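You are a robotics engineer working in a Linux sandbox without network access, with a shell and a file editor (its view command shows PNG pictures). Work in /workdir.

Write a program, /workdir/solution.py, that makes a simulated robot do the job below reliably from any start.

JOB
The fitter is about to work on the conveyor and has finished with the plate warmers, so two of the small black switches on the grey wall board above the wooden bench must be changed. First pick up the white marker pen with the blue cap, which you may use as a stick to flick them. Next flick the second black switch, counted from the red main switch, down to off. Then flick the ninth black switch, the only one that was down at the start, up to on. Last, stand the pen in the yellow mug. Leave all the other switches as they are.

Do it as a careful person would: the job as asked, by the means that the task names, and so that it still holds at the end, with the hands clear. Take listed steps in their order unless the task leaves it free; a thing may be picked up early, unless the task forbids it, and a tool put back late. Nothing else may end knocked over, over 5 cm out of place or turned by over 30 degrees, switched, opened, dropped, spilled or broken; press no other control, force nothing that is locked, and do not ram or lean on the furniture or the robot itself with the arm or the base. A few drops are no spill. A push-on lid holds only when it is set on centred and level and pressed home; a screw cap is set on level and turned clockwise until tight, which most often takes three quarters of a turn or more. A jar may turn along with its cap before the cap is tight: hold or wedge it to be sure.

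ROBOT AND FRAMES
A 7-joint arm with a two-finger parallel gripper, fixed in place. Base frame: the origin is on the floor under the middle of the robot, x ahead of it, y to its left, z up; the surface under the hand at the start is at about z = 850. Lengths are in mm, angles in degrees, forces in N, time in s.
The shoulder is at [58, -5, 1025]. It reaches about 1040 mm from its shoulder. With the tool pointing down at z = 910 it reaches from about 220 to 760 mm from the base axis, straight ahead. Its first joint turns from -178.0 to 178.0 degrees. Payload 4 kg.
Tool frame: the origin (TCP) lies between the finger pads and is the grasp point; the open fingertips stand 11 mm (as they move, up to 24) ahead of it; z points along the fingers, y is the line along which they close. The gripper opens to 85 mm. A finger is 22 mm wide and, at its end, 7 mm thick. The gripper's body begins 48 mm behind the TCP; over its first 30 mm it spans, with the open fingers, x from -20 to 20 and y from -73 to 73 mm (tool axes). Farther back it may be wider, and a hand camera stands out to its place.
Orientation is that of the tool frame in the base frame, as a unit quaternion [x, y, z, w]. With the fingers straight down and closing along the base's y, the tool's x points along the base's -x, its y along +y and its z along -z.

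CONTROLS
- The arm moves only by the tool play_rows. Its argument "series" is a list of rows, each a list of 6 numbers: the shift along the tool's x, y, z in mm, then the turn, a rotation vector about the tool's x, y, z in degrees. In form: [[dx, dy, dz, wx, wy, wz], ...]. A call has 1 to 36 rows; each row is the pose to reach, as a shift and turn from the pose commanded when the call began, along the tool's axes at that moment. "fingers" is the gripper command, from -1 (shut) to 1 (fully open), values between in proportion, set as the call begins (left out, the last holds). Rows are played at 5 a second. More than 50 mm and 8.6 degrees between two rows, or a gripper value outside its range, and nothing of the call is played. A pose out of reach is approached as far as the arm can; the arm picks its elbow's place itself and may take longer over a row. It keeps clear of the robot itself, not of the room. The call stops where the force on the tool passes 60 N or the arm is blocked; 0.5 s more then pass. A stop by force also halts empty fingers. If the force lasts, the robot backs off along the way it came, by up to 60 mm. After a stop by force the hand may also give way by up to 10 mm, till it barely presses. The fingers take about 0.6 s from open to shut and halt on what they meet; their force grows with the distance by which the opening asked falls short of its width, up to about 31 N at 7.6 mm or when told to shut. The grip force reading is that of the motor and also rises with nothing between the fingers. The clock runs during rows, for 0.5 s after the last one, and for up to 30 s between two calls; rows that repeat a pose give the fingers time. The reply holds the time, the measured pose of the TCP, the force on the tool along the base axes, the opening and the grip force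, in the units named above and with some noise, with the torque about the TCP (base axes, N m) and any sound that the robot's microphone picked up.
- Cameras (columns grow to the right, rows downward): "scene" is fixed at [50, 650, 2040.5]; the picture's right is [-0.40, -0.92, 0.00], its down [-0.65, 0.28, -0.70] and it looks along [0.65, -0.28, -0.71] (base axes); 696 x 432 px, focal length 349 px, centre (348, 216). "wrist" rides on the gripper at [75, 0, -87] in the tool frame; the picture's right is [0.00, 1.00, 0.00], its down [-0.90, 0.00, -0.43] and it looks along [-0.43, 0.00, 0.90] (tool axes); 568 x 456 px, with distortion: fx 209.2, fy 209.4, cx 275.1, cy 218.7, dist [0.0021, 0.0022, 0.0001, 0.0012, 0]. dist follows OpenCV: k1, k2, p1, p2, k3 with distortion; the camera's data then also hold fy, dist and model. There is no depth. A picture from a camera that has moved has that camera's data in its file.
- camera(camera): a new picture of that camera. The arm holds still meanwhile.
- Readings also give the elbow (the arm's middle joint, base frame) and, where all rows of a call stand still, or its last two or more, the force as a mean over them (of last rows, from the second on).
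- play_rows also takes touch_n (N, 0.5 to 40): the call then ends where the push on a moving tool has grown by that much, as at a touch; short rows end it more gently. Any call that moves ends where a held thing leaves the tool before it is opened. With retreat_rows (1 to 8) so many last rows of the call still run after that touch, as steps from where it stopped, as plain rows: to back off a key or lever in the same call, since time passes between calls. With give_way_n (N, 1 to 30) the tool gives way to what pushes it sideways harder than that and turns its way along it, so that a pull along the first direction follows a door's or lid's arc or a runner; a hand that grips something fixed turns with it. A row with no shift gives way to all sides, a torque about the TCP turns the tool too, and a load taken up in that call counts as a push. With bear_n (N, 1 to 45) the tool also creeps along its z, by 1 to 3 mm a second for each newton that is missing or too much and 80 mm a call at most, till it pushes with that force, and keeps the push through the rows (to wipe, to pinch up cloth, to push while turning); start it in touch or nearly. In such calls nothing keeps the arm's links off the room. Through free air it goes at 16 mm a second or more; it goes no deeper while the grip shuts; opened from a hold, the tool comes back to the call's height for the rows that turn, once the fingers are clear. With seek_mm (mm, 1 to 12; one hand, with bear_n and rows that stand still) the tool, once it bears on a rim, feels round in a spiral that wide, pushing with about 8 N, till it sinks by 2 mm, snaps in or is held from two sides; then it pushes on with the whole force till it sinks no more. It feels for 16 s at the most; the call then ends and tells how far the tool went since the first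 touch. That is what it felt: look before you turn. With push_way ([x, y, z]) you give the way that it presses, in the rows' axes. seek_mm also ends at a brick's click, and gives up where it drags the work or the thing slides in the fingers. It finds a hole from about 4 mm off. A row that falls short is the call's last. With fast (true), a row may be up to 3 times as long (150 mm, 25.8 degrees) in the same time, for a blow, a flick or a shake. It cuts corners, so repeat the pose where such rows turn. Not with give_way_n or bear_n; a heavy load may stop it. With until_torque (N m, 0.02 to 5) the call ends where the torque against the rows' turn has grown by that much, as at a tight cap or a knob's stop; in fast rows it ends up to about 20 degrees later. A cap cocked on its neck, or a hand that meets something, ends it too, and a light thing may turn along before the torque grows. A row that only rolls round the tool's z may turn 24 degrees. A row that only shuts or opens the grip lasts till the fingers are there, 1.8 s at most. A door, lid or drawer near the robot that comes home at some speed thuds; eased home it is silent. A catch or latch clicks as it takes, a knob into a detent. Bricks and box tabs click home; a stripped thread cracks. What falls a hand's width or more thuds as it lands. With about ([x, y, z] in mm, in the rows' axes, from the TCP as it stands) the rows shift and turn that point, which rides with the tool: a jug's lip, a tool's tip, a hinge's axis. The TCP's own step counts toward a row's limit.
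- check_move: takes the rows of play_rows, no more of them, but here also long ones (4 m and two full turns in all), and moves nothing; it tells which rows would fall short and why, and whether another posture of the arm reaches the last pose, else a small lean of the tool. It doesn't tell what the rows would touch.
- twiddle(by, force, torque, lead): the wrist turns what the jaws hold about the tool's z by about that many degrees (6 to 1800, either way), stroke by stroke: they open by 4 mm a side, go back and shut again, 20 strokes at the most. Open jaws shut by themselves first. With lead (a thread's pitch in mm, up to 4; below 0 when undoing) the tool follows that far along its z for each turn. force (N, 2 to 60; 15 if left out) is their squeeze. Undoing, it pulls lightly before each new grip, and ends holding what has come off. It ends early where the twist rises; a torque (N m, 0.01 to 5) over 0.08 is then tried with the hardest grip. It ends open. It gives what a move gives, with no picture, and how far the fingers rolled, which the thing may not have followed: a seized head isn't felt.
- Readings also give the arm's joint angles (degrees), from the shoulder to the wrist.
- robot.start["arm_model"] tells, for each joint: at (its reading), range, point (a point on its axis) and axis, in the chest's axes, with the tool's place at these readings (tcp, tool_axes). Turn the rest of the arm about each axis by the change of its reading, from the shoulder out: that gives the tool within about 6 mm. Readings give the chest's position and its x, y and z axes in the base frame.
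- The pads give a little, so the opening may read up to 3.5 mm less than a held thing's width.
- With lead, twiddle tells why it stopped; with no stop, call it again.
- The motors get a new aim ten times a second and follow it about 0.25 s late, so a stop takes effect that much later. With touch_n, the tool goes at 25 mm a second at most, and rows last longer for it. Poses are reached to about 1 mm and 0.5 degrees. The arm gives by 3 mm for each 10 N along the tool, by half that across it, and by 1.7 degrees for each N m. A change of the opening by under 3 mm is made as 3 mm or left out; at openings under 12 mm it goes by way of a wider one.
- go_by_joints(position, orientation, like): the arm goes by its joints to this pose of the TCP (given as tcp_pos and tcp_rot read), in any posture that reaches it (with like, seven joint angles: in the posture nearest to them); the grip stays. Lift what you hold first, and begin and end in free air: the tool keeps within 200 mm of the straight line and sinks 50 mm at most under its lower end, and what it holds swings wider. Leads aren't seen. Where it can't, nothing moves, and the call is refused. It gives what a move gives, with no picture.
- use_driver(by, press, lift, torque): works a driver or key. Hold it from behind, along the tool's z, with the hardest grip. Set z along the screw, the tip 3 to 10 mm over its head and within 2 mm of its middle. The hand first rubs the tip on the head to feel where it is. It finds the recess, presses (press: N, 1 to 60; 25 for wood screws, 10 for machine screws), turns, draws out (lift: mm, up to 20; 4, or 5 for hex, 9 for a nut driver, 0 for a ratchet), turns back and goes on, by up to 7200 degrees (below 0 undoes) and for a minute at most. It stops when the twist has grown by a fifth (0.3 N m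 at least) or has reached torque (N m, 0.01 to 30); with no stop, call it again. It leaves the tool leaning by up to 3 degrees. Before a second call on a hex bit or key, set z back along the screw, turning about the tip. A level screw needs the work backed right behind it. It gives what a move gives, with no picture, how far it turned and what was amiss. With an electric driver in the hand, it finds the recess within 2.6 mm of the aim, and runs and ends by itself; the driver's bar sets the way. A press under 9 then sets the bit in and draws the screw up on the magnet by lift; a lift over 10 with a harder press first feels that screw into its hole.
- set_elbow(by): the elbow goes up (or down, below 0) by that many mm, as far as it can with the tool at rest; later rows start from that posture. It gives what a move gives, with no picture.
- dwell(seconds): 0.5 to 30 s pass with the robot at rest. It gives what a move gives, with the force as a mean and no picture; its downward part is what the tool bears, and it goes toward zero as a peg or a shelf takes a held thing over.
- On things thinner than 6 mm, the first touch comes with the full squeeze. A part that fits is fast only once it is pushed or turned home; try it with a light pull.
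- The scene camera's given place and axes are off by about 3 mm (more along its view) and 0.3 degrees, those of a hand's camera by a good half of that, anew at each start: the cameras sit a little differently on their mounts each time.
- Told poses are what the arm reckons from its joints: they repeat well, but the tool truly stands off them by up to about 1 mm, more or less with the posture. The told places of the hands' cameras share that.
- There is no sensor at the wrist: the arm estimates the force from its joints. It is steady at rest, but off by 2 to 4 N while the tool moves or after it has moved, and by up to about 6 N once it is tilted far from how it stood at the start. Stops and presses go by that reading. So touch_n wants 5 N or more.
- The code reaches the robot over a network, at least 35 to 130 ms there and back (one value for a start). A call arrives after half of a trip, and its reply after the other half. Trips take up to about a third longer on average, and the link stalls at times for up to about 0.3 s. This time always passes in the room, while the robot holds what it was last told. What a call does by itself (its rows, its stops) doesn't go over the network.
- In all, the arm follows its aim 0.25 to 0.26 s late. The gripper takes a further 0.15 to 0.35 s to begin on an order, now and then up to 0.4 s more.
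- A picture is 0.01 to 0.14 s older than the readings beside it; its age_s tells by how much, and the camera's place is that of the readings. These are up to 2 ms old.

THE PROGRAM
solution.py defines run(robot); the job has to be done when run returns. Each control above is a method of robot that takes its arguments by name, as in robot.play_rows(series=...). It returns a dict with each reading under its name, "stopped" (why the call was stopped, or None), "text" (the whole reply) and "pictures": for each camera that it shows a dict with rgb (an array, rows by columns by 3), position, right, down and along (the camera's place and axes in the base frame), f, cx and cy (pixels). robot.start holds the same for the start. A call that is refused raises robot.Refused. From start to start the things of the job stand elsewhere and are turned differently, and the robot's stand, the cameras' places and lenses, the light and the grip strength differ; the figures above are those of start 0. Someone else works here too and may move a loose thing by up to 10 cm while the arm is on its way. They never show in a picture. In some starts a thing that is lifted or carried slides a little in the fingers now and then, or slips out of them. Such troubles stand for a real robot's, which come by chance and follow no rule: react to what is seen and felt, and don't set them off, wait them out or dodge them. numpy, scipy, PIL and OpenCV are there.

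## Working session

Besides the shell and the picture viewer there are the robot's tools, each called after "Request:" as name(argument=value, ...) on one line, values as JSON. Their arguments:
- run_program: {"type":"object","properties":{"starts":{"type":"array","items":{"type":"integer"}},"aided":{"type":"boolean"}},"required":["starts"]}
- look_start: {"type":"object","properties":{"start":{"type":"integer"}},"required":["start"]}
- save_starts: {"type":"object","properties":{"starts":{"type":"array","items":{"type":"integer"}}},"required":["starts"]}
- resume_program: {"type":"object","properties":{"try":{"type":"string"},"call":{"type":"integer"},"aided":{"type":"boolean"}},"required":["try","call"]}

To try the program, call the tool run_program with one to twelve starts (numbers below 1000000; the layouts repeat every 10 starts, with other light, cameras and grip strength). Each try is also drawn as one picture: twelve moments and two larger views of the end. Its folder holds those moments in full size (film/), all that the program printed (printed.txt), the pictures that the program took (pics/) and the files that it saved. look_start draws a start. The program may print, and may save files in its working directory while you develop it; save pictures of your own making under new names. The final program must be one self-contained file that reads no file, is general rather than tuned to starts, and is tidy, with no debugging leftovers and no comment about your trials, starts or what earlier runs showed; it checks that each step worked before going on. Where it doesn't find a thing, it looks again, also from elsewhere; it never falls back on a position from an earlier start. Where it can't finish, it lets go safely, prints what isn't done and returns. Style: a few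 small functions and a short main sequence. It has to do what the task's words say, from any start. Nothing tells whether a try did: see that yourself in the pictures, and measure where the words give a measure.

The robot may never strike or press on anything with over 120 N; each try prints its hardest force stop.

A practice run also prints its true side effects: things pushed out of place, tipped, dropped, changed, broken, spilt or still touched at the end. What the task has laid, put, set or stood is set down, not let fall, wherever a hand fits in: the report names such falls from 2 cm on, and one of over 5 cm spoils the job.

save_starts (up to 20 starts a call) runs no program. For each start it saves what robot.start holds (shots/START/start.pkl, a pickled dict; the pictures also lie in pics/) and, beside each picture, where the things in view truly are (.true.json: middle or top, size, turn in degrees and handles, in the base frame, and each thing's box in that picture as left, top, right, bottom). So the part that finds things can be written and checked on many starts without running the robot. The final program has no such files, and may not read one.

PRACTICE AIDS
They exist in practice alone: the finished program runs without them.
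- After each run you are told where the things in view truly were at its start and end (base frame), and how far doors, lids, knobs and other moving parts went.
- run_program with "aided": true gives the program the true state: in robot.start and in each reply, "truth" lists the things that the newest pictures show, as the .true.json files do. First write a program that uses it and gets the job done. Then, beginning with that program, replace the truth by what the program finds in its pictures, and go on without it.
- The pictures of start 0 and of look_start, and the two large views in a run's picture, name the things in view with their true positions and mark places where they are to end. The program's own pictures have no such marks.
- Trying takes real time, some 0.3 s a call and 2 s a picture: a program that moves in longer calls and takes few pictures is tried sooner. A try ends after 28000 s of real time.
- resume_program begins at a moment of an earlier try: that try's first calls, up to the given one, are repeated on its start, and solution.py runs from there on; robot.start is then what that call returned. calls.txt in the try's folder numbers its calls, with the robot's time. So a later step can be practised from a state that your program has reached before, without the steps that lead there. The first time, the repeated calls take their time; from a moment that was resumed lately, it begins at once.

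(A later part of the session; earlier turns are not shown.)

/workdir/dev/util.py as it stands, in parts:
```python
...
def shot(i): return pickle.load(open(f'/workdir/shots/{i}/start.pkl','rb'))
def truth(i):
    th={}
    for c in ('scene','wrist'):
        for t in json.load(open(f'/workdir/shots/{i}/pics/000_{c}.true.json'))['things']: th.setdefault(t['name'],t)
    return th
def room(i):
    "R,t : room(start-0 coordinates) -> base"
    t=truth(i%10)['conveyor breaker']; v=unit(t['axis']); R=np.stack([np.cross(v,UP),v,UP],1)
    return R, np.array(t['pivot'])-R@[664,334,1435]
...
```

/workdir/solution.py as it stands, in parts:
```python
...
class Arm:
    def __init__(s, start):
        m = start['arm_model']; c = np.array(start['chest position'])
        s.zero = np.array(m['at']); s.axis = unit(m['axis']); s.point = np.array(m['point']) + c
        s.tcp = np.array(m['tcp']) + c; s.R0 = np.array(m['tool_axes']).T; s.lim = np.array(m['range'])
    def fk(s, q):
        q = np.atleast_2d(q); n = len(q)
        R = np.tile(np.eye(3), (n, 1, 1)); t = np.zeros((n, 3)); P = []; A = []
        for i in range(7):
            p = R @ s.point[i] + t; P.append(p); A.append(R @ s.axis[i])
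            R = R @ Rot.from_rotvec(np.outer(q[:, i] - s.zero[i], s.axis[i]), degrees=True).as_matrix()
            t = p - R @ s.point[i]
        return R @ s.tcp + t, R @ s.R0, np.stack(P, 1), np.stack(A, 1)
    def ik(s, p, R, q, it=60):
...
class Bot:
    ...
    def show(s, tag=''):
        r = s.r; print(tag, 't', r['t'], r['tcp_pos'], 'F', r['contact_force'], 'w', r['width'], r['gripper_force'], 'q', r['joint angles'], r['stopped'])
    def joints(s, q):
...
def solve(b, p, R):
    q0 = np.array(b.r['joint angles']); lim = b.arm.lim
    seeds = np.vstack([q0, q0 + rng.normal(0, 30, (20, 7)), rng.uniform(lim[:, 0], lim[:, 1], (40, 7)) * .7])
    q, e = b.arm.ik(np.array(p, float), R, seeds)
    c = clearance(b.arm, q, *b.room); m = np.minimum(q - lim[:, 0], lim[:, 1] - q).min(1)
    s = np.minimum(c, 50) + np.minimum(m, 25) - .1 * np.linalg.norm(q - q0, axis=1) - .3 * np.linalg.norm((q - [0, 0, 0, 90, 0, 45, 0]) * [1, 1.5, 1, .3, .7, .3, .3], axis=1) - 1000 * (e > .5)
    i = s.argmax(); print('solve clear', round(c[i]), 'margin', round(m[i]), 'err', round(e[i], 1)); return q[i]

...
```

Request:
run_program(starts=[0], aided=true)

```text
start 0: the program crashed; ended at 46 s after 48 calls; force stops 0; side effects: marker is still touched; picture: runs/006_start0/film.png
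truly, at the start (base frame, mm): marker pen middle [436.0, -65.0, 859.0], turned -153.0 degrees; conveyor breaker middle [650.0, 334.0, 1443.0], turned to 60.0 degrees (shut 0.0, open 60.0); warmers breaker middle [650.0, -72.0, 1427.0], turned to -0.0 degrees (shut 0.0, open 60.0); mug middle [382.0, 186.0, 896.0], turned 53.0 degrees; test pump lever middle [580.0, -173.0, 1160.0], turned to -0.0 degrees (shut 0.0, open 30.0); cold tap middle [599.0, 235.0, 936.0], turned -90.0 degrees; standpipe middle [430.0, 345.0, 985.0], turned 0.0 degrees; hot tap middle [599.0, 345.0, 936.0], turned -90.0 degrees; cutlery breaker middle [650.0, 102.0, 1443.0], turned to 60.0 degrees (shut 0.0, open 60.0); lift breaker middle [650.0, 44.0, 1443.0], turned to 60.0 degrees (shut 0.0, open 60.0); glasswashers breaker middle [650.0, 160.0, 1443.0], turned to 60.0 degrees (shut 0.0, open 60.0); potwash breaker middle [650.0, -14.0, 1443.0], turned to 60.0 degrees (shut 0.0, open 60.0); standpipe middle [430.0, 420.0, 985.0], turned 0.0 degrees; extractor breaker middle [650.0, 218.0, 1443.0], turned to 60.0 degrees (shut 0.0, open 60.0); water pump pliers middle [260.0, -99.0, 858.0], turned 85.0 degrees; disposer breaker middle [650.0, 276.0, 1443.0], turned to 60.0 degrees (shut 0.0, open 60.0)
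truly, at the end (base frame, mm): marker pen middle [604.0, 261.0, 1218.0], turned -125.0 degrees; conveyor breaker middle [650.0, 334.0, 1443.0], turned to 59.1 degrees (shut 0.0, open 60.0); warmers breaker middle [650.0, -72.0, 1427.0], turned to -0.0 degrees (shut 0.0, open 60.0); mug middle [382.0, 186.0, 896.0], turned 53.0 degrees; extractor breaker middle [650.0, 218.0, 1443.0], turned to 60.0 degrees (shut 0.0, open 60.0); disposer breaker middle [650.0, 276.0, 1443.0], turned to 60.0 degrees (shut 0.0, open 60.0); cold tap middle [599.0, 235.0, 936.0], turned -90.0 degrees; glasswashers breaker middle [650.0, 160.0, 1443.0], turned to 60.0 degrees (shut 0.0, open 60.0); hot tap middle [599.0, 345.0, 936.0], turned -90.0 degrees; standpipe middle [430.0, 345.0, 985.0], turned 0.0 degrees; cutlery breaker middle [650.0, 102.0, 1443.0], turned to 60.0 degrees (shut 0.0, open 60.0); dishwasher breaker middle [650.0, 392.0, 1443.0], turned to 60.0 degrees (shut 0.0, open 60.0); standpipe middle [430.0, 420.0, 985.0], turned 0.0 degrees; lift breaker middle [650.0, 44.0, 1443.0], turned to 60.0 degrees (shut 0.0, open 60.0); main breaker middle [650.0, 450.0, 1443.0], turned to 60.0 degrees (shut 0.0, open 60.0); cold tap middle [599.0, 455.0, 936.0], turned -90.0 degrees
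truly, parts that move: conveyor breaker turns from 0 (shut) to 60 (open) degrees: 60 at the start, 41.2 to 60 on the way, 59.1 at the end; warmers breaker turns from 0 (shut) to 60 (open) degrees: -0 at the start, -0 to -0 on the way, -0 at the end; test pump lever turns from 0 (shut) to 30 (open) degrees: -0 at the start, -0 to -0 on the way, -0 at the end; cutlery breaker turns from 0 (shut) to 60 (open) degrees: 60 at the start, 60 to 60 on the way, 60 at the end; lift breaker turns from 0 (shut) to 60 (open) degrees: 60 at the start, 60 to 60 on the way, 60 at the end; glasswashers breaker turns from 0 (shut) to 60 (open) degrees: 60 at the start, 60 to 60 on the way, 60 at the end; potwash breaker turns from 0 (shut) to 60 (open) degrees: 60 at the start, 60 to 60 on the way, 60 at the end; extractor breaker turns from 0 (shut) to 60 (open) degrees: 60 at the start, 60 to 60 on the way, 60 at the end
24.7 [560.2, 334.1, 1500.0] F [-1.8, 2.4, 2.8] w 23.1 30.9 q [40.7, 12.3, -26.7, 67.2, 90.2, 66.4, -77.3] None
   pen in tool [31.1  0.  17.7] 146.0 90 [1465.0, 1598.0]
    conveyor breaker 60.0
    warmers breaker -0.0
over t 25.8 [624.7, 333.6, 1500.4] F [-3.2, 3.2, 1.5] w 23.1 30.7 q [35.2, 17.7, -27.5, 60.5, 90.5, 60.6, -74.3] None
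   pen in tool [31.6 -0.4 17.3] 159.0 90 [1466.0, 1599.0]
    conveyor breaker 60.0
    warmers breaker -0.0
23.5 [624.0, 333.8, 1494.1] [-1.9, 2.2, 1.1] 23.1 None [] [60.0]
20.5 [623.8, 333.9, 1491.3] [-1.9, 1.9, 1.0] 23.1 None [] [60.0]
17.5 [623.4, 333.8, 1489.9] [-1.2, 2.6, 4.2] 23.1 None [] [59.8]
14.5 [622.7, 333.8, 1489.7] [-0.3, 3.5, 7.2] 23.1 None [] [59.6]
11.5 [622.2, 333.7, 1489.3] [1.4, 4.5, 10.8] 23.1 None [] [59.0]
8.5 [622.0, 333.3, 1488.8] [2.0, 5.3, 12.9] 23.1 None [] [58.2]
5.5 [621.1, 333.1, 1488.2] [3.0, 6.2, 17.6] 23.1 None [] [56.7]
2.5 [619.8, 333.1, 1486.5] [0.9, 4.4, 18.1] 23.1 None [] [52.6]
-0.5 [618.2, 333.2, 1483.4] [-2.3, 4.5, 16.8] 23.1 None [] [46.7]
-3.5 [617.4, 333.0, 1480.8] [-4.0, 4.4, 17.2] 23.1 None [] [41.2]
   pen in tool [31.9 -0.2 18.1] 52.0 91 [1446.0, 1579.0]
    conveyor breaker 41.2
    warmers breaker -0.0
   pen in tool [32.   0.1 18. ] 180.0 89 [1465.0, 1598.0]
    conveyor breaker 59.1
    warmers breaker -0.0
solve clear 32 margin 18 err 0.0
rrt 69 10 5
Traceback (most recent call last):
  File "solution.py", line 134, in run
    goto(b, [560, -72, 1305], R); tell(b)
    ~~~~^^^^^^^^^^^^^^^^^^^^^^^^
  File "solution.py", line 109, in goto
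    for q in np.linspace(a, c, 1 + int(np.ceil(np.abs(c - a).max() / 50)))[1:]: b.joints(q)
                                                                                ~~~~~~~~^^^
  File "solution.py", line 41, in joints
    s.r = s.robot.go_by_joints(position=p[0].tolist(), orientation=Rot.from_matrix(R[0]).as_quat().tolist(), like=np.ravel(q).tolist())
          ~~~~~~~~~~~~~~~~~~~~^^^^^^^^^^^^^^^^^^^^^^^^^^^^^^^^^^^^^^^^^^^^^^^^^^^^^^^^^^^^^^^^^^^^^^^^^^^^^^^^^^^^^^^^^^^^^^^^^^^^^^^^^
Refused: it found no way there; nothing moved
```

```bash
cd /workdir; head -22 runs/006_start0/printed.txt; tail -5 runs/006_start0/calls.txt | cut -c1-400; cd dev; python3 - <<'E'
from util import *
import glob
L=[pickle.load(open(f,'rb'))['pictures']['wrist']['rgb'] for f in sorted(glob.glob('/workdir/runs/006_start0/look*.pkl'))]
ims=[L[i] for i in (0,1,3,4,5,6)]
cv2.imwrite('/tmp/a.png',np.vstack([np.hstack(ims[:3]),np.hstack(ims[3:])])[...,::-1])
E
```

```text
solve clear 37 margin 37 err 0.0
rrt 8 5 3
pre t 9.7 [408.7, -79.2, 975.9] F [-0.7, -0.7, 0.4] w 41.9 0.1 q [-8.0, 11.2, 6.0, 107.8, -1.3, 61.1, 41.6] None
   pen in tool [ 30.8  -0.2 116.9] -153.0 23 [844.0, 874.0]
    conveyor breaker 60.0
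    warmers breaker -0.0
   pen in tool [31.   0.6 42.4] -153.0 23 [844.0, 874.0]
    conveyor breaker 60.0
    warmers breaker -0.0
down t 12.1 [408.2, -79.1, 876.8] F [0.8, -1.0, 2.2] w 41.9 0.0 q [-8.9, 20.3, 5.3, 117.6, -2.7, 42.3, 42.9] None
shut t 14.1 [408.1, -79.1, 876.7] F [0.7, -0.7, 2.5] w 23.8 30.7 q [-8.9, 20.3, 5.3, 117.7, -2.7, 42.2, 42.9] None
   pen in tool [31.3  0.1 17.7] -153.0 22 [844.0, 874.0]
    conveyor breaker 60.0
    warmers breaker -0.0
lift t 15.3 [408.3, -78.8, 996.7] F [-0.7, -0.6, -0.5] w 23.8 30.5 q [-8.3, 9.8, 5.5, 105.3, -1.0, 65.0, 41.3] None
   pen in tool [30.9  0.3 17.7] -153.0 22 [964.0, 994.0]
    conveyor breaker 60.0
    warmers breaker -0.0
solve clear 34 margin 50 err 0.0
rrt 10 9 4
front t 24.7 [560.2, 334.1, 1500.0] F [-1.8, 2.4, 2.8] w 23.1 30.9 q [40.7, 12.3, -26.7, 67.2, 90.2, 66.4, -77.3] None
   pen in tool [31.1  0.  17.7] 146.0 90 [1465.0, 1598.0]
43 36.7 s camera
44 38.6 s go_by_joints
45 40.5 s go_by_joints
46 42.9 s go_by_joints
47 45.4 s go_by_joints
```

View /tmp/a.png

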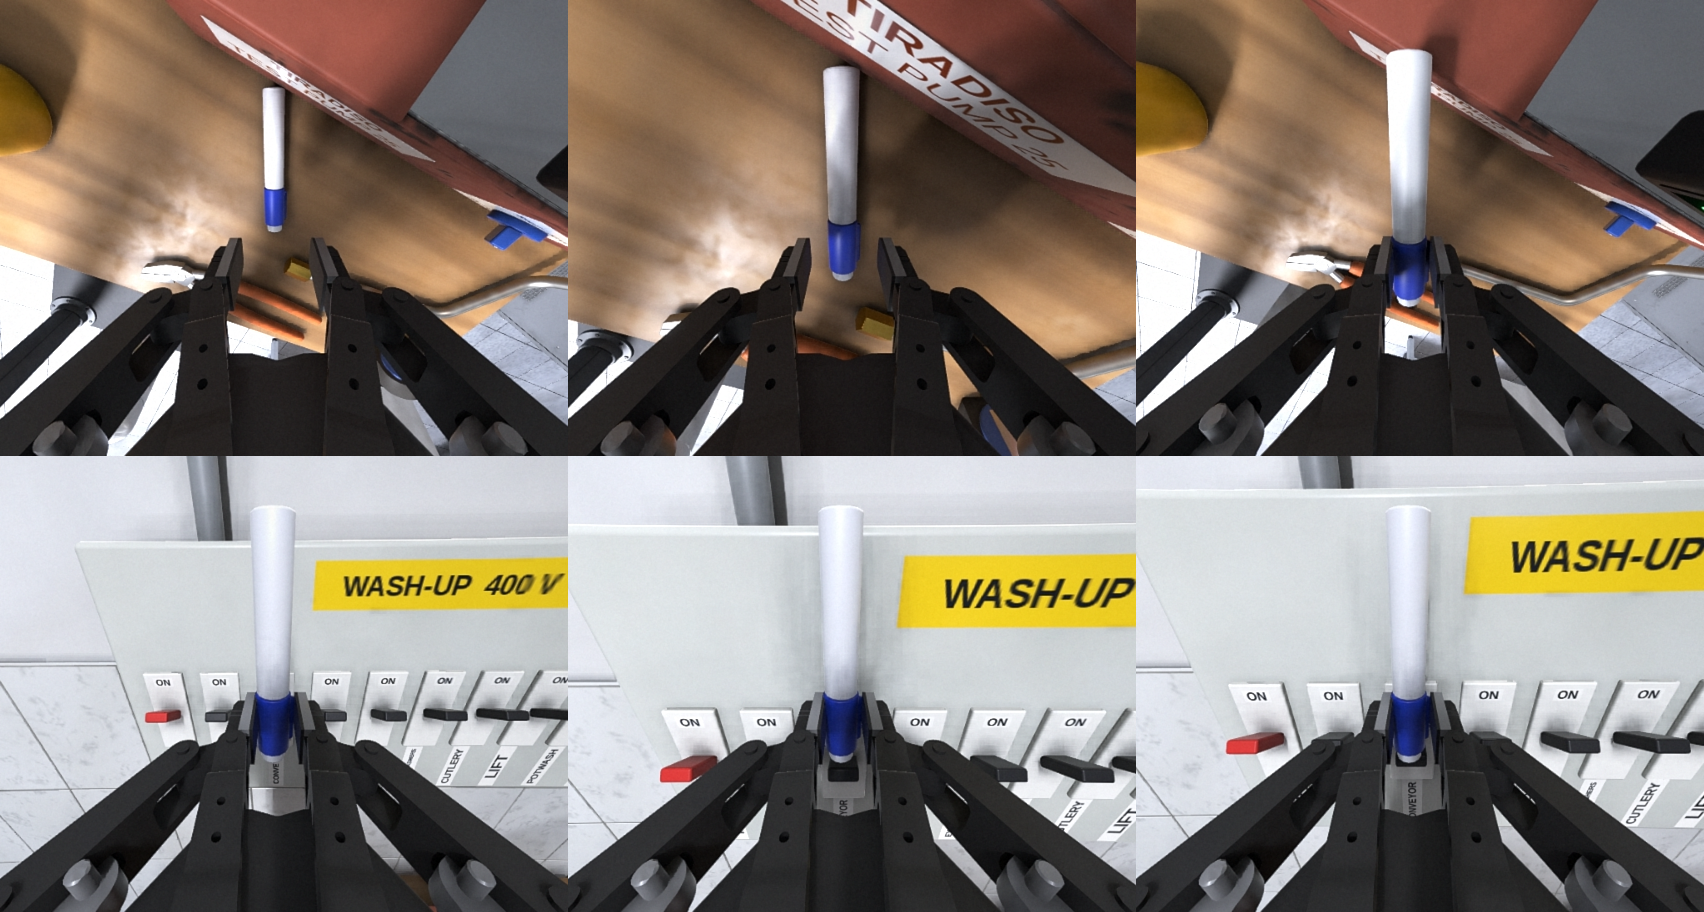

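```bash
cd /workdir/dev && cat > p1_head.py <<'E'
"""Take the marker, flick the 2nd black switch down and the 9th up with it, stand it in the mug.

The pen is gripped crosswise near one end and held upright at the board, so that each switch is
pushed along the pen's axis: down with the short end, up with the long end.
The room frame has its origin on the floor under the main switch's pivot: x into the wall, y to
the left, z up. It is measured anew at each start. Lengths are in mm, angles in degrees.
"""
from itertools import product

import cv2
import numpy as np
from scipy.spatial.transform import Rotation

X, Y, UP = np.eye(3)
BENCH, ROW, PITCH = 850.0, 1435.0, 58.0     # bench top, height and spacing of the switch pivots
PEN_HALF, PEN_RADIUS = 66.5, 9.0
MUG_RADIUS, MUG_FLOOR, MUG_RIM = 39.0, BENCH + 8, BENCH + 92
OPENING = 38.0                              # of the empty hand

# Boxes (low corner, high corner) round what the arm keeps clear of: room frame, then base frame.
FURNITURE = np.array([
    [(-464, -890, 0), (86, 270, BENCH)],            # bench
    [(86, -2000, 0), (300, 2000, 3000)],            # wall
    [(2, -750, 1300), (86, 50, 3000)],              # board and its conduits
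    [(-32, -708, 1414), (2, 12, 1456)],             # switches
    [(-164, -810, 800), (-4, -410, 950)],           # test pump: tank, cylinder, lever, gauge, knob, hose
    [(-110, -530, 900), (-58, -425, 1110)],
    [(-100, -620, 1050), (-68, -500, 1175)],
    [(-100, -760, 1130), (-68, -620, 1260)],
    [(-160, -765, 900), (-70, -610, 1030)],
    [(-195, -745, 870), (-164, -695, 925)],
    [(-335, -815, 800), (-295, -580, 880)],
    [(-310, -865, 800), (-120, -800, 1010)],
    [(-435, -672, 800), (-373, -426, 868)],         # pliers
    [(-264, -135, 800), (-204, 150, 1120)],         # standpipes
    [(-150, -290, 800), (30, 170, 1020)]], float)   # taps
STAND = np.array([
    [(-80, 155, 700), (-20, 215, 1500)],            # mast and its head
    [(-85, 100, 1480), (60, 260, 1610)],
    [(5, -55, 700), (115, 55, 1060)]], float)       # the arm's own foot

# Balls (x, y, z, radius) that cover the hand, in the tool frame.
HAND = np.array([(x, side * y, z, r) for side in (-1, 1) for x, y, z, r in [
    (-5, 21, 16, 7), (5, 21, 16, 7), (0, 22, 0, 12), (0, 30, -16, 13), (0, 40, -30, 13), (0, 48, -48, 12),
    (0, 56, -70, 12), (0, 22, -65, 24), (52, 20, -165, 32)]] + [(0, 0, -100, 42), (0, 0, -140, 45)], float)
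EASY_POSTURE = np.array([0, 10, 0, 90, 0, 45, 0.0])
rng = np.random.default_rng(0)


class Trouble(Exception):
    """A step could not be done."""


class PenLost(Trouble):
    """The pen is no longer held well enough to work with."""


# ---------------------------------------------------------------- geometry

def unit(v):
    return v / np.linalg.norm(v, axis=-1, keepdims=True)


def turn(axis, degrees):
    return Rotation.from_rotvec(np.multiply.outer(degrees, axis), degrees=True).as_matrix()


def level(degrees):
    """Level unit vectors with these headings."""
    return turn(UP, degrees) @ X


def pose(position, x, z):
    """A 4 x 4 pose with this x axis and a z axis as near to z as may be."""
    x, y = unit(x), unit(np.cross(z, x))
    return np.vstack([np.column_stack([x, y, np.cross(x, y), position]), [0, 0, 0, 1]])


def shifted(frame, shift):
    return pose(shift, X, UP) @ frame


def apply(frame, points):
    return points @ np.swapaxes(frame[..., :3, :3], -1, -2) + frame[..., None, :3, 3].squeeze(-2 if frame.ndim == 2 else ())


def minimise(cost, guesses, spread, rounds=25, size=120, shrink=0.8):
    """Random search that narrows round the best guess. Returns the best guess and its cost."""
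    for k in range(rounds + 1):
        costs = cost(guesses)
        order = np.argsort(costs)
        best = guesses[order[0]]
        middle = guesses[order[:5]].mean(0) if k else best
        steps = rng.normal(size=(size,) + best.shape) * spread * shrink ** k
        guesses = np.concatenate([[best, middle], best + steps * rng.uniform(0.2, 1, (size,) + (1,) * best.ndim)])
    return best, costs[order[0]]


def distance(points, low, high, rounding=0.0):
    """Signed distance from points to boxes, each grown by its rounding in the level directions."""
    out = np.maximum(low - points[..., None, :], points[..., None, :] - high)
    beside = np.hypot(*np.moveaxis(np.maximum(out[..., :2], 0), -1, 0)) + np.minimum(out[..., :2].max(-1), 0) - rounding
    return np.hypot(np.maximum(beside, 0), np.maximum(out[..., 2], 0)) + np.minimum(np.maximum(beside, out[..., 2]), 0)


E
cat > p2_arm.py <<'E'
# ---------------------------------------------------------------- the arm

class Arm:
    """Kinematics, clearance and motion of the robot, and what it knows of the room."""

    def __init__(self, robot):
        self.robot, model = robot, robot.start["arm_model"]
        chest = np.array(robot.start["chest position"])
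        self.zero, self.axes = np.array(model["at"]), unit(np.array(model["axis"]))
        self.pivots, self.limits = np.array(model["point"]) + chest, np.array(model["range"]).T + [[4], [-4]]
        self.tool = pose(model["tcp"] + chest, *np.array(model["tool_axes"])[::2])
        self.reading = robot.start
        self.aim = self.measured()                  # the pose last commanded
        self.camera = np.linalg.solve(self.aim, [*robot.start["pictures"]["wrist"]["position"], 1])[:3]
        self.room = None                            # pose of the room frame
        self.mug = None                             # x, y and heading of the handle
        self.pen = None                             # in the tool frame: its middle, x along its long end
        self.cap_out = None                         # whether the cap is on the long end

    def measured(self):
        x, _, z = Rotation.from_quat(self.reading["tcp_rot"]).as_matrix().T
        return pose(self.reading["tcp_pos"], x, z)

    def look(self, camera="wrist"):
        return self.robot.camera(camera=camera)["pictures"][camera]

    def forward(self, joints):
        """Tool poses, joint places and joint axes for rows of joint angles."""
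        frame, places, axes = np.tile(np.eye(4), (len(joints), 1, 1)), [], []
        for axis, pivot, angles in zip(self.axes, self.pivots, (joints - self.zero).T):
            places.append(frame[:, :3, :3] @ pivot + frame[:, :3, 3])
            axes.append(frame[:, :3, :3] @ axis)
            frame[:, :3, :3] = frame[:, :3, :3] @ turn(axis, angles)
            frame[:, :3, 3] = places[-1] - frame[:, :3, :3] @ pivot
        return frame @ self.tool, np.stack(places, 1), np.stack(axes, 1)

    def inverse(self, goals, joints, steps):
        """Joint angles near the given ones that reach the goals, and by how much they miss."""
        for _ in range(steps):
            tool, places, axes = self.forward(joints)
            twist = Rotation.from_matrix(goals[:, :3, :3] @ tool[:, :3, :3].swapaxes(1, 2)).as_rotvec()
            miss = np.hstack([goals[:, :3, 3] - tool[:, :3, 3], 300 * twist])
            rates = np.dstack([np.cross(axes, tool[:, None, :3, 3] - places), 300 * axes])
            step = rates @ np.linalg.solve(rates.swapaxes(1, 2) @ rates + 200 * np.eye(6), miss[..., None])
            step = np.degrees(step[..., 0])
            joints = np.clip(joints + step / np.maximum(1, abs(step).max(1, keepdims=True) / 20), *self.limits)
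        return joints, np.linalg.norm(miss, axis=1)

    def gaps(self, joints, with_pen=True):
        """Distance from each ball of the arm, hand and pen to each obstacle."""
        tool, places, _ = self.forward(joints)
        shoulder, elbow, wrist = places[:, 1], places[:, 3], places[:, 5]
        links = np.concatenate([np.linspace(shoulder, elbow, 7)[2:], np.linspace(elbow, wrist, 5)[1:],
                                np.linspace(wrist, tool[:, :3, 3], 6)[1:3]]).swapaxes(0, 1)
        balls = np.vstack([HAND, [*self.camera, 26]])
        if with_pen and self.pen is not None:
            along = apply(self.pen, np.outer(np.linspace(-56, 56, 5), X))
            balls = np.vstack([balls, np.column_stack([along, np.full(5, 11)])])
        points = np.concatenate([links, apply(tool, balls[:, :3])], 1).astype(np.float32)
        radii = np.r_[52, 52, 52, 55, 65, 55, 48, 45, 55, 48, 45, balls[:, 3]]
        found = [distance(apply(np.linalg.inv(self.room), points), FURNITURE[:, 0], FURNITURE[:, 1]),
                 distance(points, STAND[:, 0], STAND[:, 1]) - 15]
        if self.mug is not None:
            feet = [*self.mug[:2], BENCH] + np.outer([0, 54], level(self.mug[2]))
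            found.append(distance(points, feet, feet + np.outer([92, 84], UP), [MUG_RADIUS, 20]))
        return (np.concatenate(found, 2) - radii[:, None]).reshape(len(joints), -1)

    def rank(self, options, dislike=0.0, seeds=24):
        """Rank options, each a run of nearby tool poses. Returns (option, first posture), best first."""
        options, now = np.array(options), np.array(self.reading["joint angles"])
        which = np.repeat(np.arange(len(options)), seeds)
        joints = EASY_POSTURE + rng.normal(size=(len(which), 7)) * [35, 20, 45, 20, 60, 50, 90]
        joints[::seeds] = now
        cost, postures = np.broadcast_to(dislike, len(options))[which].astype(float), []
        for goals in options[which].swapaxes(0, 1):
            joints, miss = self.inverse(goals, joints, 8 if postures else 30)
            postures.append(joints)
            gaps = self.gaps(joints, with_pen=False)
            slack = np.minimum(joints - self.limits[0], self.limits[1] - joints)
            cost += (crowding(gaps) + (np.maximum(20 - slack, 0) ** 2).sum(1) / 4) / options.shape[1]
            cost[(miss > 1) | (gaps.min(1) < -2)] = np.inf
        cost += 0.3 * np.linalg.norm((postures[0] - EASY_POSTURE) * [1, 1.5, 1, 0.3, 0.7, 0.3, 0.3], axis=1)
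        cost += 0.1 * np.linalg.norm(postures[0] - now, axis=1)
        return [(which[i], postures[0][i]) for i in np.argsort(cost)[:8] if np.isfinite(cost[i])]

    def route(self, goal):
        """Postures that lead clear of everything from the present one to the goal, or None."""
        ends = np.array([self.reading["joint angles"], goal])
        allowed = np.minimum(self.gaps(ends).min(0) - 4, 15)

        def knots(vias):
            first, last = np.broadcast_to(ends[:, None, None], (2, len(vias), 1, 7))
            return np.hstack([first, np.clip(vias, *self.limits), last])

        def along(ways, count):
            joints = np.linspace(ways[:, :-1], ways[:, 1:], count, endpoint=False, axis=2).reshape(-1, 7)
            return self.gaps(joints).reshape(len(ways), 3 * count, -1)

        def cost(vias):
            ways = knots(vias)
            gaps, legs = along(ways, 8), np.linalg.norm(np.diff(ways, axis=1), axis=2)
            crowded = crowding(gaps) + 30 * np.maximum(allowed - gaps, 0).sum(2)
            return legs.sum(1) + (crowded * np.repeat(legs + 10, 8, axis=1)).sum(1) / 160

        straight = np.linspace(*ends, 4)[None, 1:3]
        if along(knots(straight), 30).min() > 30:
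            return ends
        way = knots(minimise(cost, straight, 0.2 * np.linalg.norm(ends[1] - ends[0]) + 5, 12, 40)[0][None])
        return way[0] if (along(way, 30) > allowed).all() else None

    def travel(self, options, dislike=0.0):
        """Go through free air to the first pose of the best option, and return that option."""
        for _ in range(4):
            for index, goal in self.rank(options, dislike, max(8, 96 // len(options))):
                way = self.route(goal)
                if way is not None and self.follow(way):
                    self.move(options[index][0])
                    return options[index]
        raise Trouble("the arm finds no clear way")

    def follow(self, way):
        for start, end in zip(way, way[1:]):
            steps = np.linspace(start, end, 2 + int(abs(end - start).max() / 45))[1:]
            for joints, tool in zip(steps, self.forward(steps)[0]):
                try:
                    self.note(self.robot.go_by_joints(
                        position=tool[:3, 3].tolist(), like=joints.tolist(),
                        orientation=Rotation.from_matrix(tool[:3, :3]).as_quat().tolist()), tool)
                except self.robot.Refused:
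                    return False
                if self.reading["stopped"]:
                    return False
        return True

    def move(self, goal, step=30, **options):
        """Move the tool straight to a pose. Returns whether it got there without a stop."""
        change = np.linalg.solve(self.aim, goal)
        row = np.r_[change[:3, 3], Rotation.from_matrix(change[:3, :3]).as_rotvec(degrees=True)]
        count = min(36, 1 + int(max(np.linalg.norm(row[:3]) / step, np.linalg.norm(row[3:]) / 6)))
        self.note(self.robot.play_rows(series=np.linspace(0, row, count + 1)[1:].tolist(), **options), goal)
        return not self.reading["stopped"]

    def grip(self, opening):
        self.note(self.robot.play_rows(series=[[0] * 6] * 6, fingers=opening / 42.5 - 1), self.aim)

    def note(self, reading, goal):
        self.reading = reading
        self.aim = self.measured() if reading["stopped"] else goal
        if self.pen is not None and reading["width"] < 12:
            self.pen = None
            raise PenLost("the pen slipped out of the fingers")


def crowding(gaps):
    return (np.maximum(35 - gaps, 0) ** 2).sum(-1) / 40 + (np.maximum(10 - gaps, 0) ** 2).sum(-1)


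E
cat > p4_job.py <<'E'
# ---------------------------------------------------------------- the steps

def in_room(arm, x, y, z):
    return apply(arm.room, np.array([x, y, z], float))


def holding(arm, point, offset, direction, heading):
    """Tool pose that puts the pen's point at this offset from its middle on a point, long end along direction."""
    return pose(point - offset * direction, direction, heading) @ np.linalg.inv(arm.pen)


def view_from(arm, target, away, heading, pitch):
    """Tool pose whose camera has the target this far away, a little above the middle of its picture."""
    sight = level(heading) * np.cos(np.radians(pitch)) + UP * np.sin(np.radians(pitch))
    tool = pose(np.zeros(3), np.cross(sight, level(heading + 90)), sight)
    return shifted(tool, target - away * sight - apply(tool, arm.camera))


def facing(arm):
    return np.degrees(np.arctan2(arm.room[1, 0], arm.room[0, 0]))


def survey_board(arm):
    arm.room = coarse_room(arm)
    arm.travel([[view_from(arm, in_room(arm, 0, -6 * PITCH, ROW), 300, facing(arm), pitch)] for pitch in (0, -8, 8)], [0, 5, 5])
    arm.room = fine_room(arm)


def survey_bench(arm):
    middle = in_room(arm, -290, -330, BENCH)
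    arm.travel([[view_from(arm, middle, 380, facing(arm) + yaw, -80)] for yaw in (0, -30, 30)], [0, 10, 10])
    picture = arm.look()
    arm.mug = find_mug(arm, picture)
    return find_pen(arm, picture)


def grasps(pen):
    """Ways to take a pen (x, y, heading of the cap): poses over and at it, and how much each is disliked."""
    options, dislike = [], []
    for end, offset, pitch, roll in product((1, -1), (38, 28), (0, 10, 20), (0, -6, 6, -11, 11)):
        long_end = end * level(pen[2])
        tool = pose(np.zeros(3), long_end, turn(long_end, roll) @ -UP) @ pose(np.zeros(3), *turn(Y, pitch).T[::2])
        down = -tool[2, :3]
        depth = 24 - (PEN_RADIUS - 1.5 - 11 * abs(down[0]) - 22 * abs(down[1])) / down[2]
        if depth < 22:
            tool[:3, 3] = [*pen[:2], BENCH + PEN_RADIUS] - offset * long_end - depth * tool[:3, 2]
            options.append([shifted(tool, -back * tool[:3, 2]) for back in (90, 45, 20, 0)])
            dislike.append(15 * (end < 0) + 3 * (38 - offset) + 12 * (depth - 16.5))
    return options, dislike


def pick_pen(arm):
    pen = survey_bench(arm)
    for _ in range(6):
        over, _, _, at = arm.travel(*grasps(pen))
        picture = arm.look()
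        seen = find_pen(arm, picture)
        arm.mug = find_mug(arm, picture)
        if np.linalg.norm(seen[:2] - pen[:2]) > 8 or abs((seen[2] - pen[2] + 180) % 360 - 180) > 8:
            pen = seen
            continue
        correction = lying(seen) @ np.linalg.inv(lying(pen))
        at, pen = correction @ at, seen
        arm.move(shifted(at, -25 * at[:3, 2]))
        arm.look()
        arm.move(shifted(at, -8 * UP), step=5, touch_n=6)
        debug(arm, "touch", at[2, 3])
        arm.move(shifted(arm.aim, 2.5 * UP))
        debug(arm, "back")
        arm.grip(0)
        debug(arm, "shut")
        arm.cap_out = level(pen[2]) @ at[:3, 0] > 0
        held = np.linalg.solve(arm.measured(), lying(pen))
        arm.pen = pose(held[:3, 3] * [1, 0, 1], held[:3, 0] * [1, 0, 1] * (1 if arm.cap_out else -1), UP)
        arm.move(over)
        check_hold(arm, arm.look())
        return


def lying(pen):
    return pose([*pen[:2], BENCH + PEN_RADIUS], level(pen[2]), UP)


def flick(arm, number, up):
    sign, wall = (1 if up else -1), arm.room[:3, 0]

    def at(out, rise, heading, aside=0):
        point = in_room(arm, -out, aside - number * PITCH, ROW + sign * rise)
        return holding(arm, point, sign * PEN_HALF, UP, heading)

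    yaws = np.arange(-30, 31, 10)
    options = [[at(110, -36, level(facing(arm) + yaw)), at(20, -36, level(facing(arm) + yaw)), at(20, 15, level(facing(arm) + yaw))] for yaw in yaws]
    for o in options: o[2] = shifted(o[2], -25 * wall)
    heading = arm.travel(options, abs(yaws) * 0.7)[0][:3, 2]
    check_hold(arm, arm.look())
    arm.move(at(20, -36, heading))
    check_hold(arm, arm.look())
    arm.move(at(20, -24, heading))
    for rise in range(-20, 30, 4):
        arm.move(at(20 + np.clip((rise + 12) / 4, 0, 4), rise, heading))
        end = np.linalg.solve(arm.room, arm.measured() @ arm.pen @ [sign * PEN_HALF, 0, 0, 1])
        debug(arm, "push", rise, round(sign * (end[2] - ROW), 1), round(-end[0], 1))
        if sign * (end[2] - ROW) > 1:
            break
    arm.move(at(35, -30, heading))
    arm.move(at(110, -36, heading))
    check_hold(arm, arm.look())
    arm.travel([[view_from(arm, in_room(arm, 0, -(number + side) * PITCH, ROW), 240, facing(arm), 0)] for side in (-1, 1)])
    check_hold(arm, arm.look())


def placings(arm):
    options, dislike = [], []
    for heading, lean in product(range(0, 360, 15), (8, 15, 22)):
        forward = level(heading)
        down = -UP * np.cos(np.radians(lean)) - forward * np.sin(np.radians(lean))
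        foot = [*arm.mug[:2], MUG_FLOOR + 3] - forward * 42 * np.tan(np.radians(lean))
        tool = holding(arm, foot, PEN_HALF, down, forward)
        options.append([shifted(tool, lift * UP) for lift in (120, 60, 0)] + [shifted(tool, -40 * tool[:3, 2])])
        dislike.append(2 * abs(lean - 15))
    return options, dislike


def stand_pen(arm):
    arm.travel([[view_from(arm, np.array([*arm.mug[:2], MUG_RIM]) + side * 70 * level(facing(arm) + yaw + 90), 280, facing(arm) + yaw, -75)]
                for yaw in range(-30, 91, 30) for side in (-1, 1)])
    picture = arm.look()
    arm.mug = find_mug(arm, picture)
    check_hold(arm, picture)
    over, _, at, back = arm.travel(*placings(arm))
    picture = arm.look()
    arm.mug = find_mug(arm, picture)
    check_hold(arm, picture)
    arm.move(shifted(at, -8 * UP), step=5, touch_n=6)
    debug(arm, "floor", at[2, 3])
    arm.look()
    arm.pen = None
    arm.grip(OPENING)
    arm.move(back)
    arm.move(shifted(back, 100 * UP))
    arm.look()
    survey_bench(arm)


def run(robot):
    arm = Arm(robot)
    arm.grip(OPENING)
    survey_board(arm)
    pick_pen(arm)
    flick(arm, 2, False)
    flick(arm, 9, True)
    stand_pen(arm)
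E
cat > stub.py <<'E'


import pickle, time
T = {}
def tnote(r):
    for t in r.get('truth', []): T[t['name']] = t
_look = Arm.look
N = [0]
def look(self, camera='wrist'):
    import inspect
    r = self.robot.camera(camera=camera); tnote(r)
    pickle.dump(dict(pic=r['pictures'][camera], truth=r.get('truth'), tool=self.measured(), pen=self.pen, cap_out=self.cap_out, room=self.room, where=inspect.stack()[1].function, reading={k: v for k, v in self.reading.items() if k not in ('pictures', 'truth')}), open(f'look{N[0]:02d}.pkl', 'wb')); N[0] += 1
    return r['pictures'][camera]
Arm.look = look
_note = Arm.note
def note(self, reading, goal):
    if reading['stopped']: print('STOP', reading['t'], reading['stopped'], reading['tcp_pos'], reading['contact_force'])
    _note(self, reading, goal)
Arm.note = note
_follow = Arm.follow
def follow(self, way):
    ok = _follow(self, way)
    if not ok: print('FOLLOW FAILED', way.round().tolist(), self.reading['joint angles'])
    return ok
Arm.follow = follow
def debug(arm, *a):
    r = arm.reading; print(*a, '| z', r['tcp_pos'][2], 'F', r['contact_force'], 'w', r['width'], r.get('sound', ''))
def coarse_room(arm):
    tnote(arm.robot.start)
    t = T['conveyor breaker']; v = unit(np.array(t['axis'])); p = np.array(t['pivot']) + 116 * v; p[2] = 0
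    return pose(p, np.cross(v, UP), UP)
def fine_room(arm):
    arm.look(); return arm.room
def find_mug(arm, picture):
    t = T['mug']; return np.r_[(np.array(t['centre']) - 17 * level(t['yaw']))[:2], t['yaw']]
def find_pen(arm, picture):
    t = T['marker pen']; return np.r_[t['centre'][:2], t['yaw']]
def check_hold(arm, picture):
    t = T['marker pen']; c = np.linalg.solve(arm.measured(), [*t['centre'], 1])[:3]
    if abs(c - arm.pen[:3, 3]).max() > 2: print('  hold', arm.reading['t'], c.round(1), arm.pen[:3, 3].round(1), t['yaw'], t['tilt'], arm.reading['width'])
    if abs(c[0] - arm.pen[0, 3]) < 40: arm.pen[0, 3] = c[0]
E
cat p1_head.py p2_arm.py p4_job.py stub.py > ../solution.py
cat > mock.py <<'E'
import sys,time,os; sys.path.insert(0,'/workdir/dev')
from util import *
import runpy
class Mock:
    class Refused(Exception): pass
    def __init__(s,i):
        s.start=shot(i); s.arm=Arm(s.start); s.q=np.array(s.start['joint angles']); s.truth=list(truth(i).values()); s.start['truth']=s.truth; s.calls=0; s.trav=0
    def rep(s):
        s.calls+=1
        p,R,_,_=s.arm.fk(s.q); return dict(t=0,tcp_pos=p[0].round(1).tolist(),tcp_rot=Rot.from_matrix(R[0]).as_quat().tolist(),contact_force=[0,0,0],width=18,gripper_force=0,stopped=None,**{'joint angles':s.q.round(1).tolist()})
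    def go_by_joints(s,position,orientation,like): s.trav+=np.abs(s.q-like).max(); s.q=np.array(like); return s.rep()
    def play_rows(s,series,**k):
        p,R,_,_=s.arm.fk(s.q)
        for r in series: s.q=s.arm.ik(p[0]+R[0]@r[:3],R[0]@Rot.from_rotvec(r[3:],degrees=True).as_matrix(),s.q,8)[0][0]
        return s.rep()
    def camera(s,camera): return {'pictures':{camera:None},'truth':s.truth}
if __name__=='__main__':
    os.chdir('/tmp')
    for i in map(int,sys.argv[1:]):
        g={}; exec(open('/workdir/solution.py').read(),g); g['debug']=lambda *a:None; g['check_hold']=lambda *a:None
        A=g['Arm']; tr=A.travel; ro=A.route; st={'f':0}
        def route(s,goal):
            w=ro(s,goal); st['f']+=w is None; st['w']=w; return w
        def travel(s,o,d=0.):
            import inspect; t=time.time(); st['f']=0; r=tr(s,o,d); k=[j for j,x in enumerate(o) if x is r][0]; w=st['w']
            print('  ',inspect.stack()[1].function,k,np.broadcast_to(d,len(o))[k].round(),np.array(s.reading['joint angles']).round(),'gap',s.gaps(w[-1:]).min().round(),'len',np.linalg.norm(np.diff(w,axis=0),axis=1).sum().round(),np.linalg.norm(w[0]-w[-1]).round(),'fails',st['f'],round(time.time()-t,1)); return r
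        A.travel=travel; A.route=route
        m=Mock(i); t=time.time()
        try: g['run'](m)
        except g['Trouble'] as e: print('TROUBLE',e)
        print(i,'time',round(time.time()-t),'calls',m.calls,'deg',round(m.trav))
E
python3 mock.py 0 2 4
```

```text
   survey_board 0 0 [ 26. -26. -12. 123. -85. -37.  77.] gap 24.0 len 211.0 208.0 fails 0 0.7
   survey_bench 0 0 [ 28. -18.  -8. 107.   3.  83. -36.] gap 28.0 len 191.0 188.0 fails 0 0.7
   pick_pen 19 42.0 [ -0.   8.   8. 114.   5.  55.  33.] gap 37.0 len 86.0 86.0 fails 0 0.9
   flick 3 0.0 [ 29.  14. -47.  69.  96.  73. -78.] gap 34.0 len 186.0 165.0 fails 0 0.9
   flick 0 0.0 [  44.   19.  -36.   87.  103.   81. -102.] gap 31.0 len 37.0 37.0 fails 0 0.0
   flick 3 0.0 [ -5. -14.  14. 130.  38. -31. -30.] gap 27.0 len 180.0 173.0 fails 0 0.9
   flick 0 0.0 [ -4. -24.   1. 123.  28. -10. -27.] gap 26.0 len 29.0 29.0 fails 0 0.9
   stand_pen 4 0.0 [ 19. -20.   9. 112.  -2.  74.  20.] gap 29.0 len 106.0 105.0 fails 0 0.9
   stand_pen 19 0 [-31.  21. -12. 123. -63.  86. -36.] gap 29.0 len 109.0 108.0 fails 0 1.1
   survey_bench 0 0 [ 28. -18.  -8. 107.   3.  83. -36.] gap 29.0 len 99.0 99.0 fails 0 0.7
0 time 8 calls 73 deg 802
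   survey_board 0 0 [ -3. -18.  29. 118. -74. -62.  76.] gap 31.0 len 264.0 260.0 fails 0 0.7
   survey_bench 0 0 [ -4. -12.  37. 101.  15.  82. -51.] gap 30.0 len 213.0 213.0 fails 0 0.0
   pick_pen 4 50.0 [-39.  23.  66. 108. -32.  56. -42.] gap 26.0 len 80.0 80.0 fails 0 0.9
   flick 3 0.0 [-24.  18.  12.  58.  76.  56. -73.] gap 31.0 len 141.0 136.0 fails 0 0.9
   flick 0 0.0 [ -16.   23.   15.   76.   89.   60. -100.] gap 26.0 len 37.0 37.0 fails 0 0.9
   flick 4 7.0 [-16. -29.  68. 124.   2. -22.  25.] gap 22.0 len 199.0 194.0 fails 0 0.9
   flick 0 0.0 [-11. -27.  44. 118. -63. -42.  78.] gap 24.0 len 94.0 91.0 fails 0 0.9
   stand_pen 5 0.0 [  2.   6.  17.  90.   9.  73. -47.] gap 37.0 len 193.0 191.0 fails 0 0.9
   stand_pen 52 0 [ 4. 34.  7. 98. 67. 87. 48.] gap 17.0 len 117.0 116.0 fails 0 1.1
   survey_bench 0 0 [ -3. -12.  37. 101.  15.  82. -51.] gap 31.0 len 125.0 124.0 fails 0 0.8
2 time 8 calls 77 deg 994
   survey_board 0 0 [  12.  -16.  -40.  115.   90.   50. -106.] gap 24.0 len 375.0 188.0 fails 2 2.0
   survey_bench 1 10 [  14.   10.  -58.   87.   18.   90. -102.] gap 32.0 len 105.0 93.0 fails 0 0.7
   pick_pen 4 50.0 [ 20.   8.  -7. 115.  -5.  48. -60.] gap 29.0 len 87.0 87.0 fails 0 0.9
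   flick 3 0.0 [ 58.  24. -22.  50.  95.  76. -73.] gap 26.0 len 135.0 131.0 fails 0 0.9
   flick 1 0.0 [  40.   17.  -39.   89.  103.   81. -103.] gap 32.0 len 56.0 56.0 fails 0 0.9
   flick 3 0.0 [-10. -16. -13. 131.  -7. -25.   3.] gap 20.0 len 203.0 201.0 fails 0 0.9
   flick 1 0.0 [ 10. -24.  12. 123.   8.  -9.  -3.] gap 26.0 len 42.0 41.0 fails 0 0.9
   stand_pen 6 0.0 [  4.   5. -11.  92. -10.  73.  47.] gap 35.0 len 110.0 109.0 fails 0 0.9
   stand_pen 19 0 [ -1.  25.  -1. 115. -80.  79. -41.] gap 25.0 len 117.0 117.0 fails 0 1.1
   survey_bench 2 10 [ 36. -15.  -2. 105.   1.  80.  -8.] gap 29.0 len 102.0 101.0 fails 0 0.8
4 time 10 calls 77 deg 919
```

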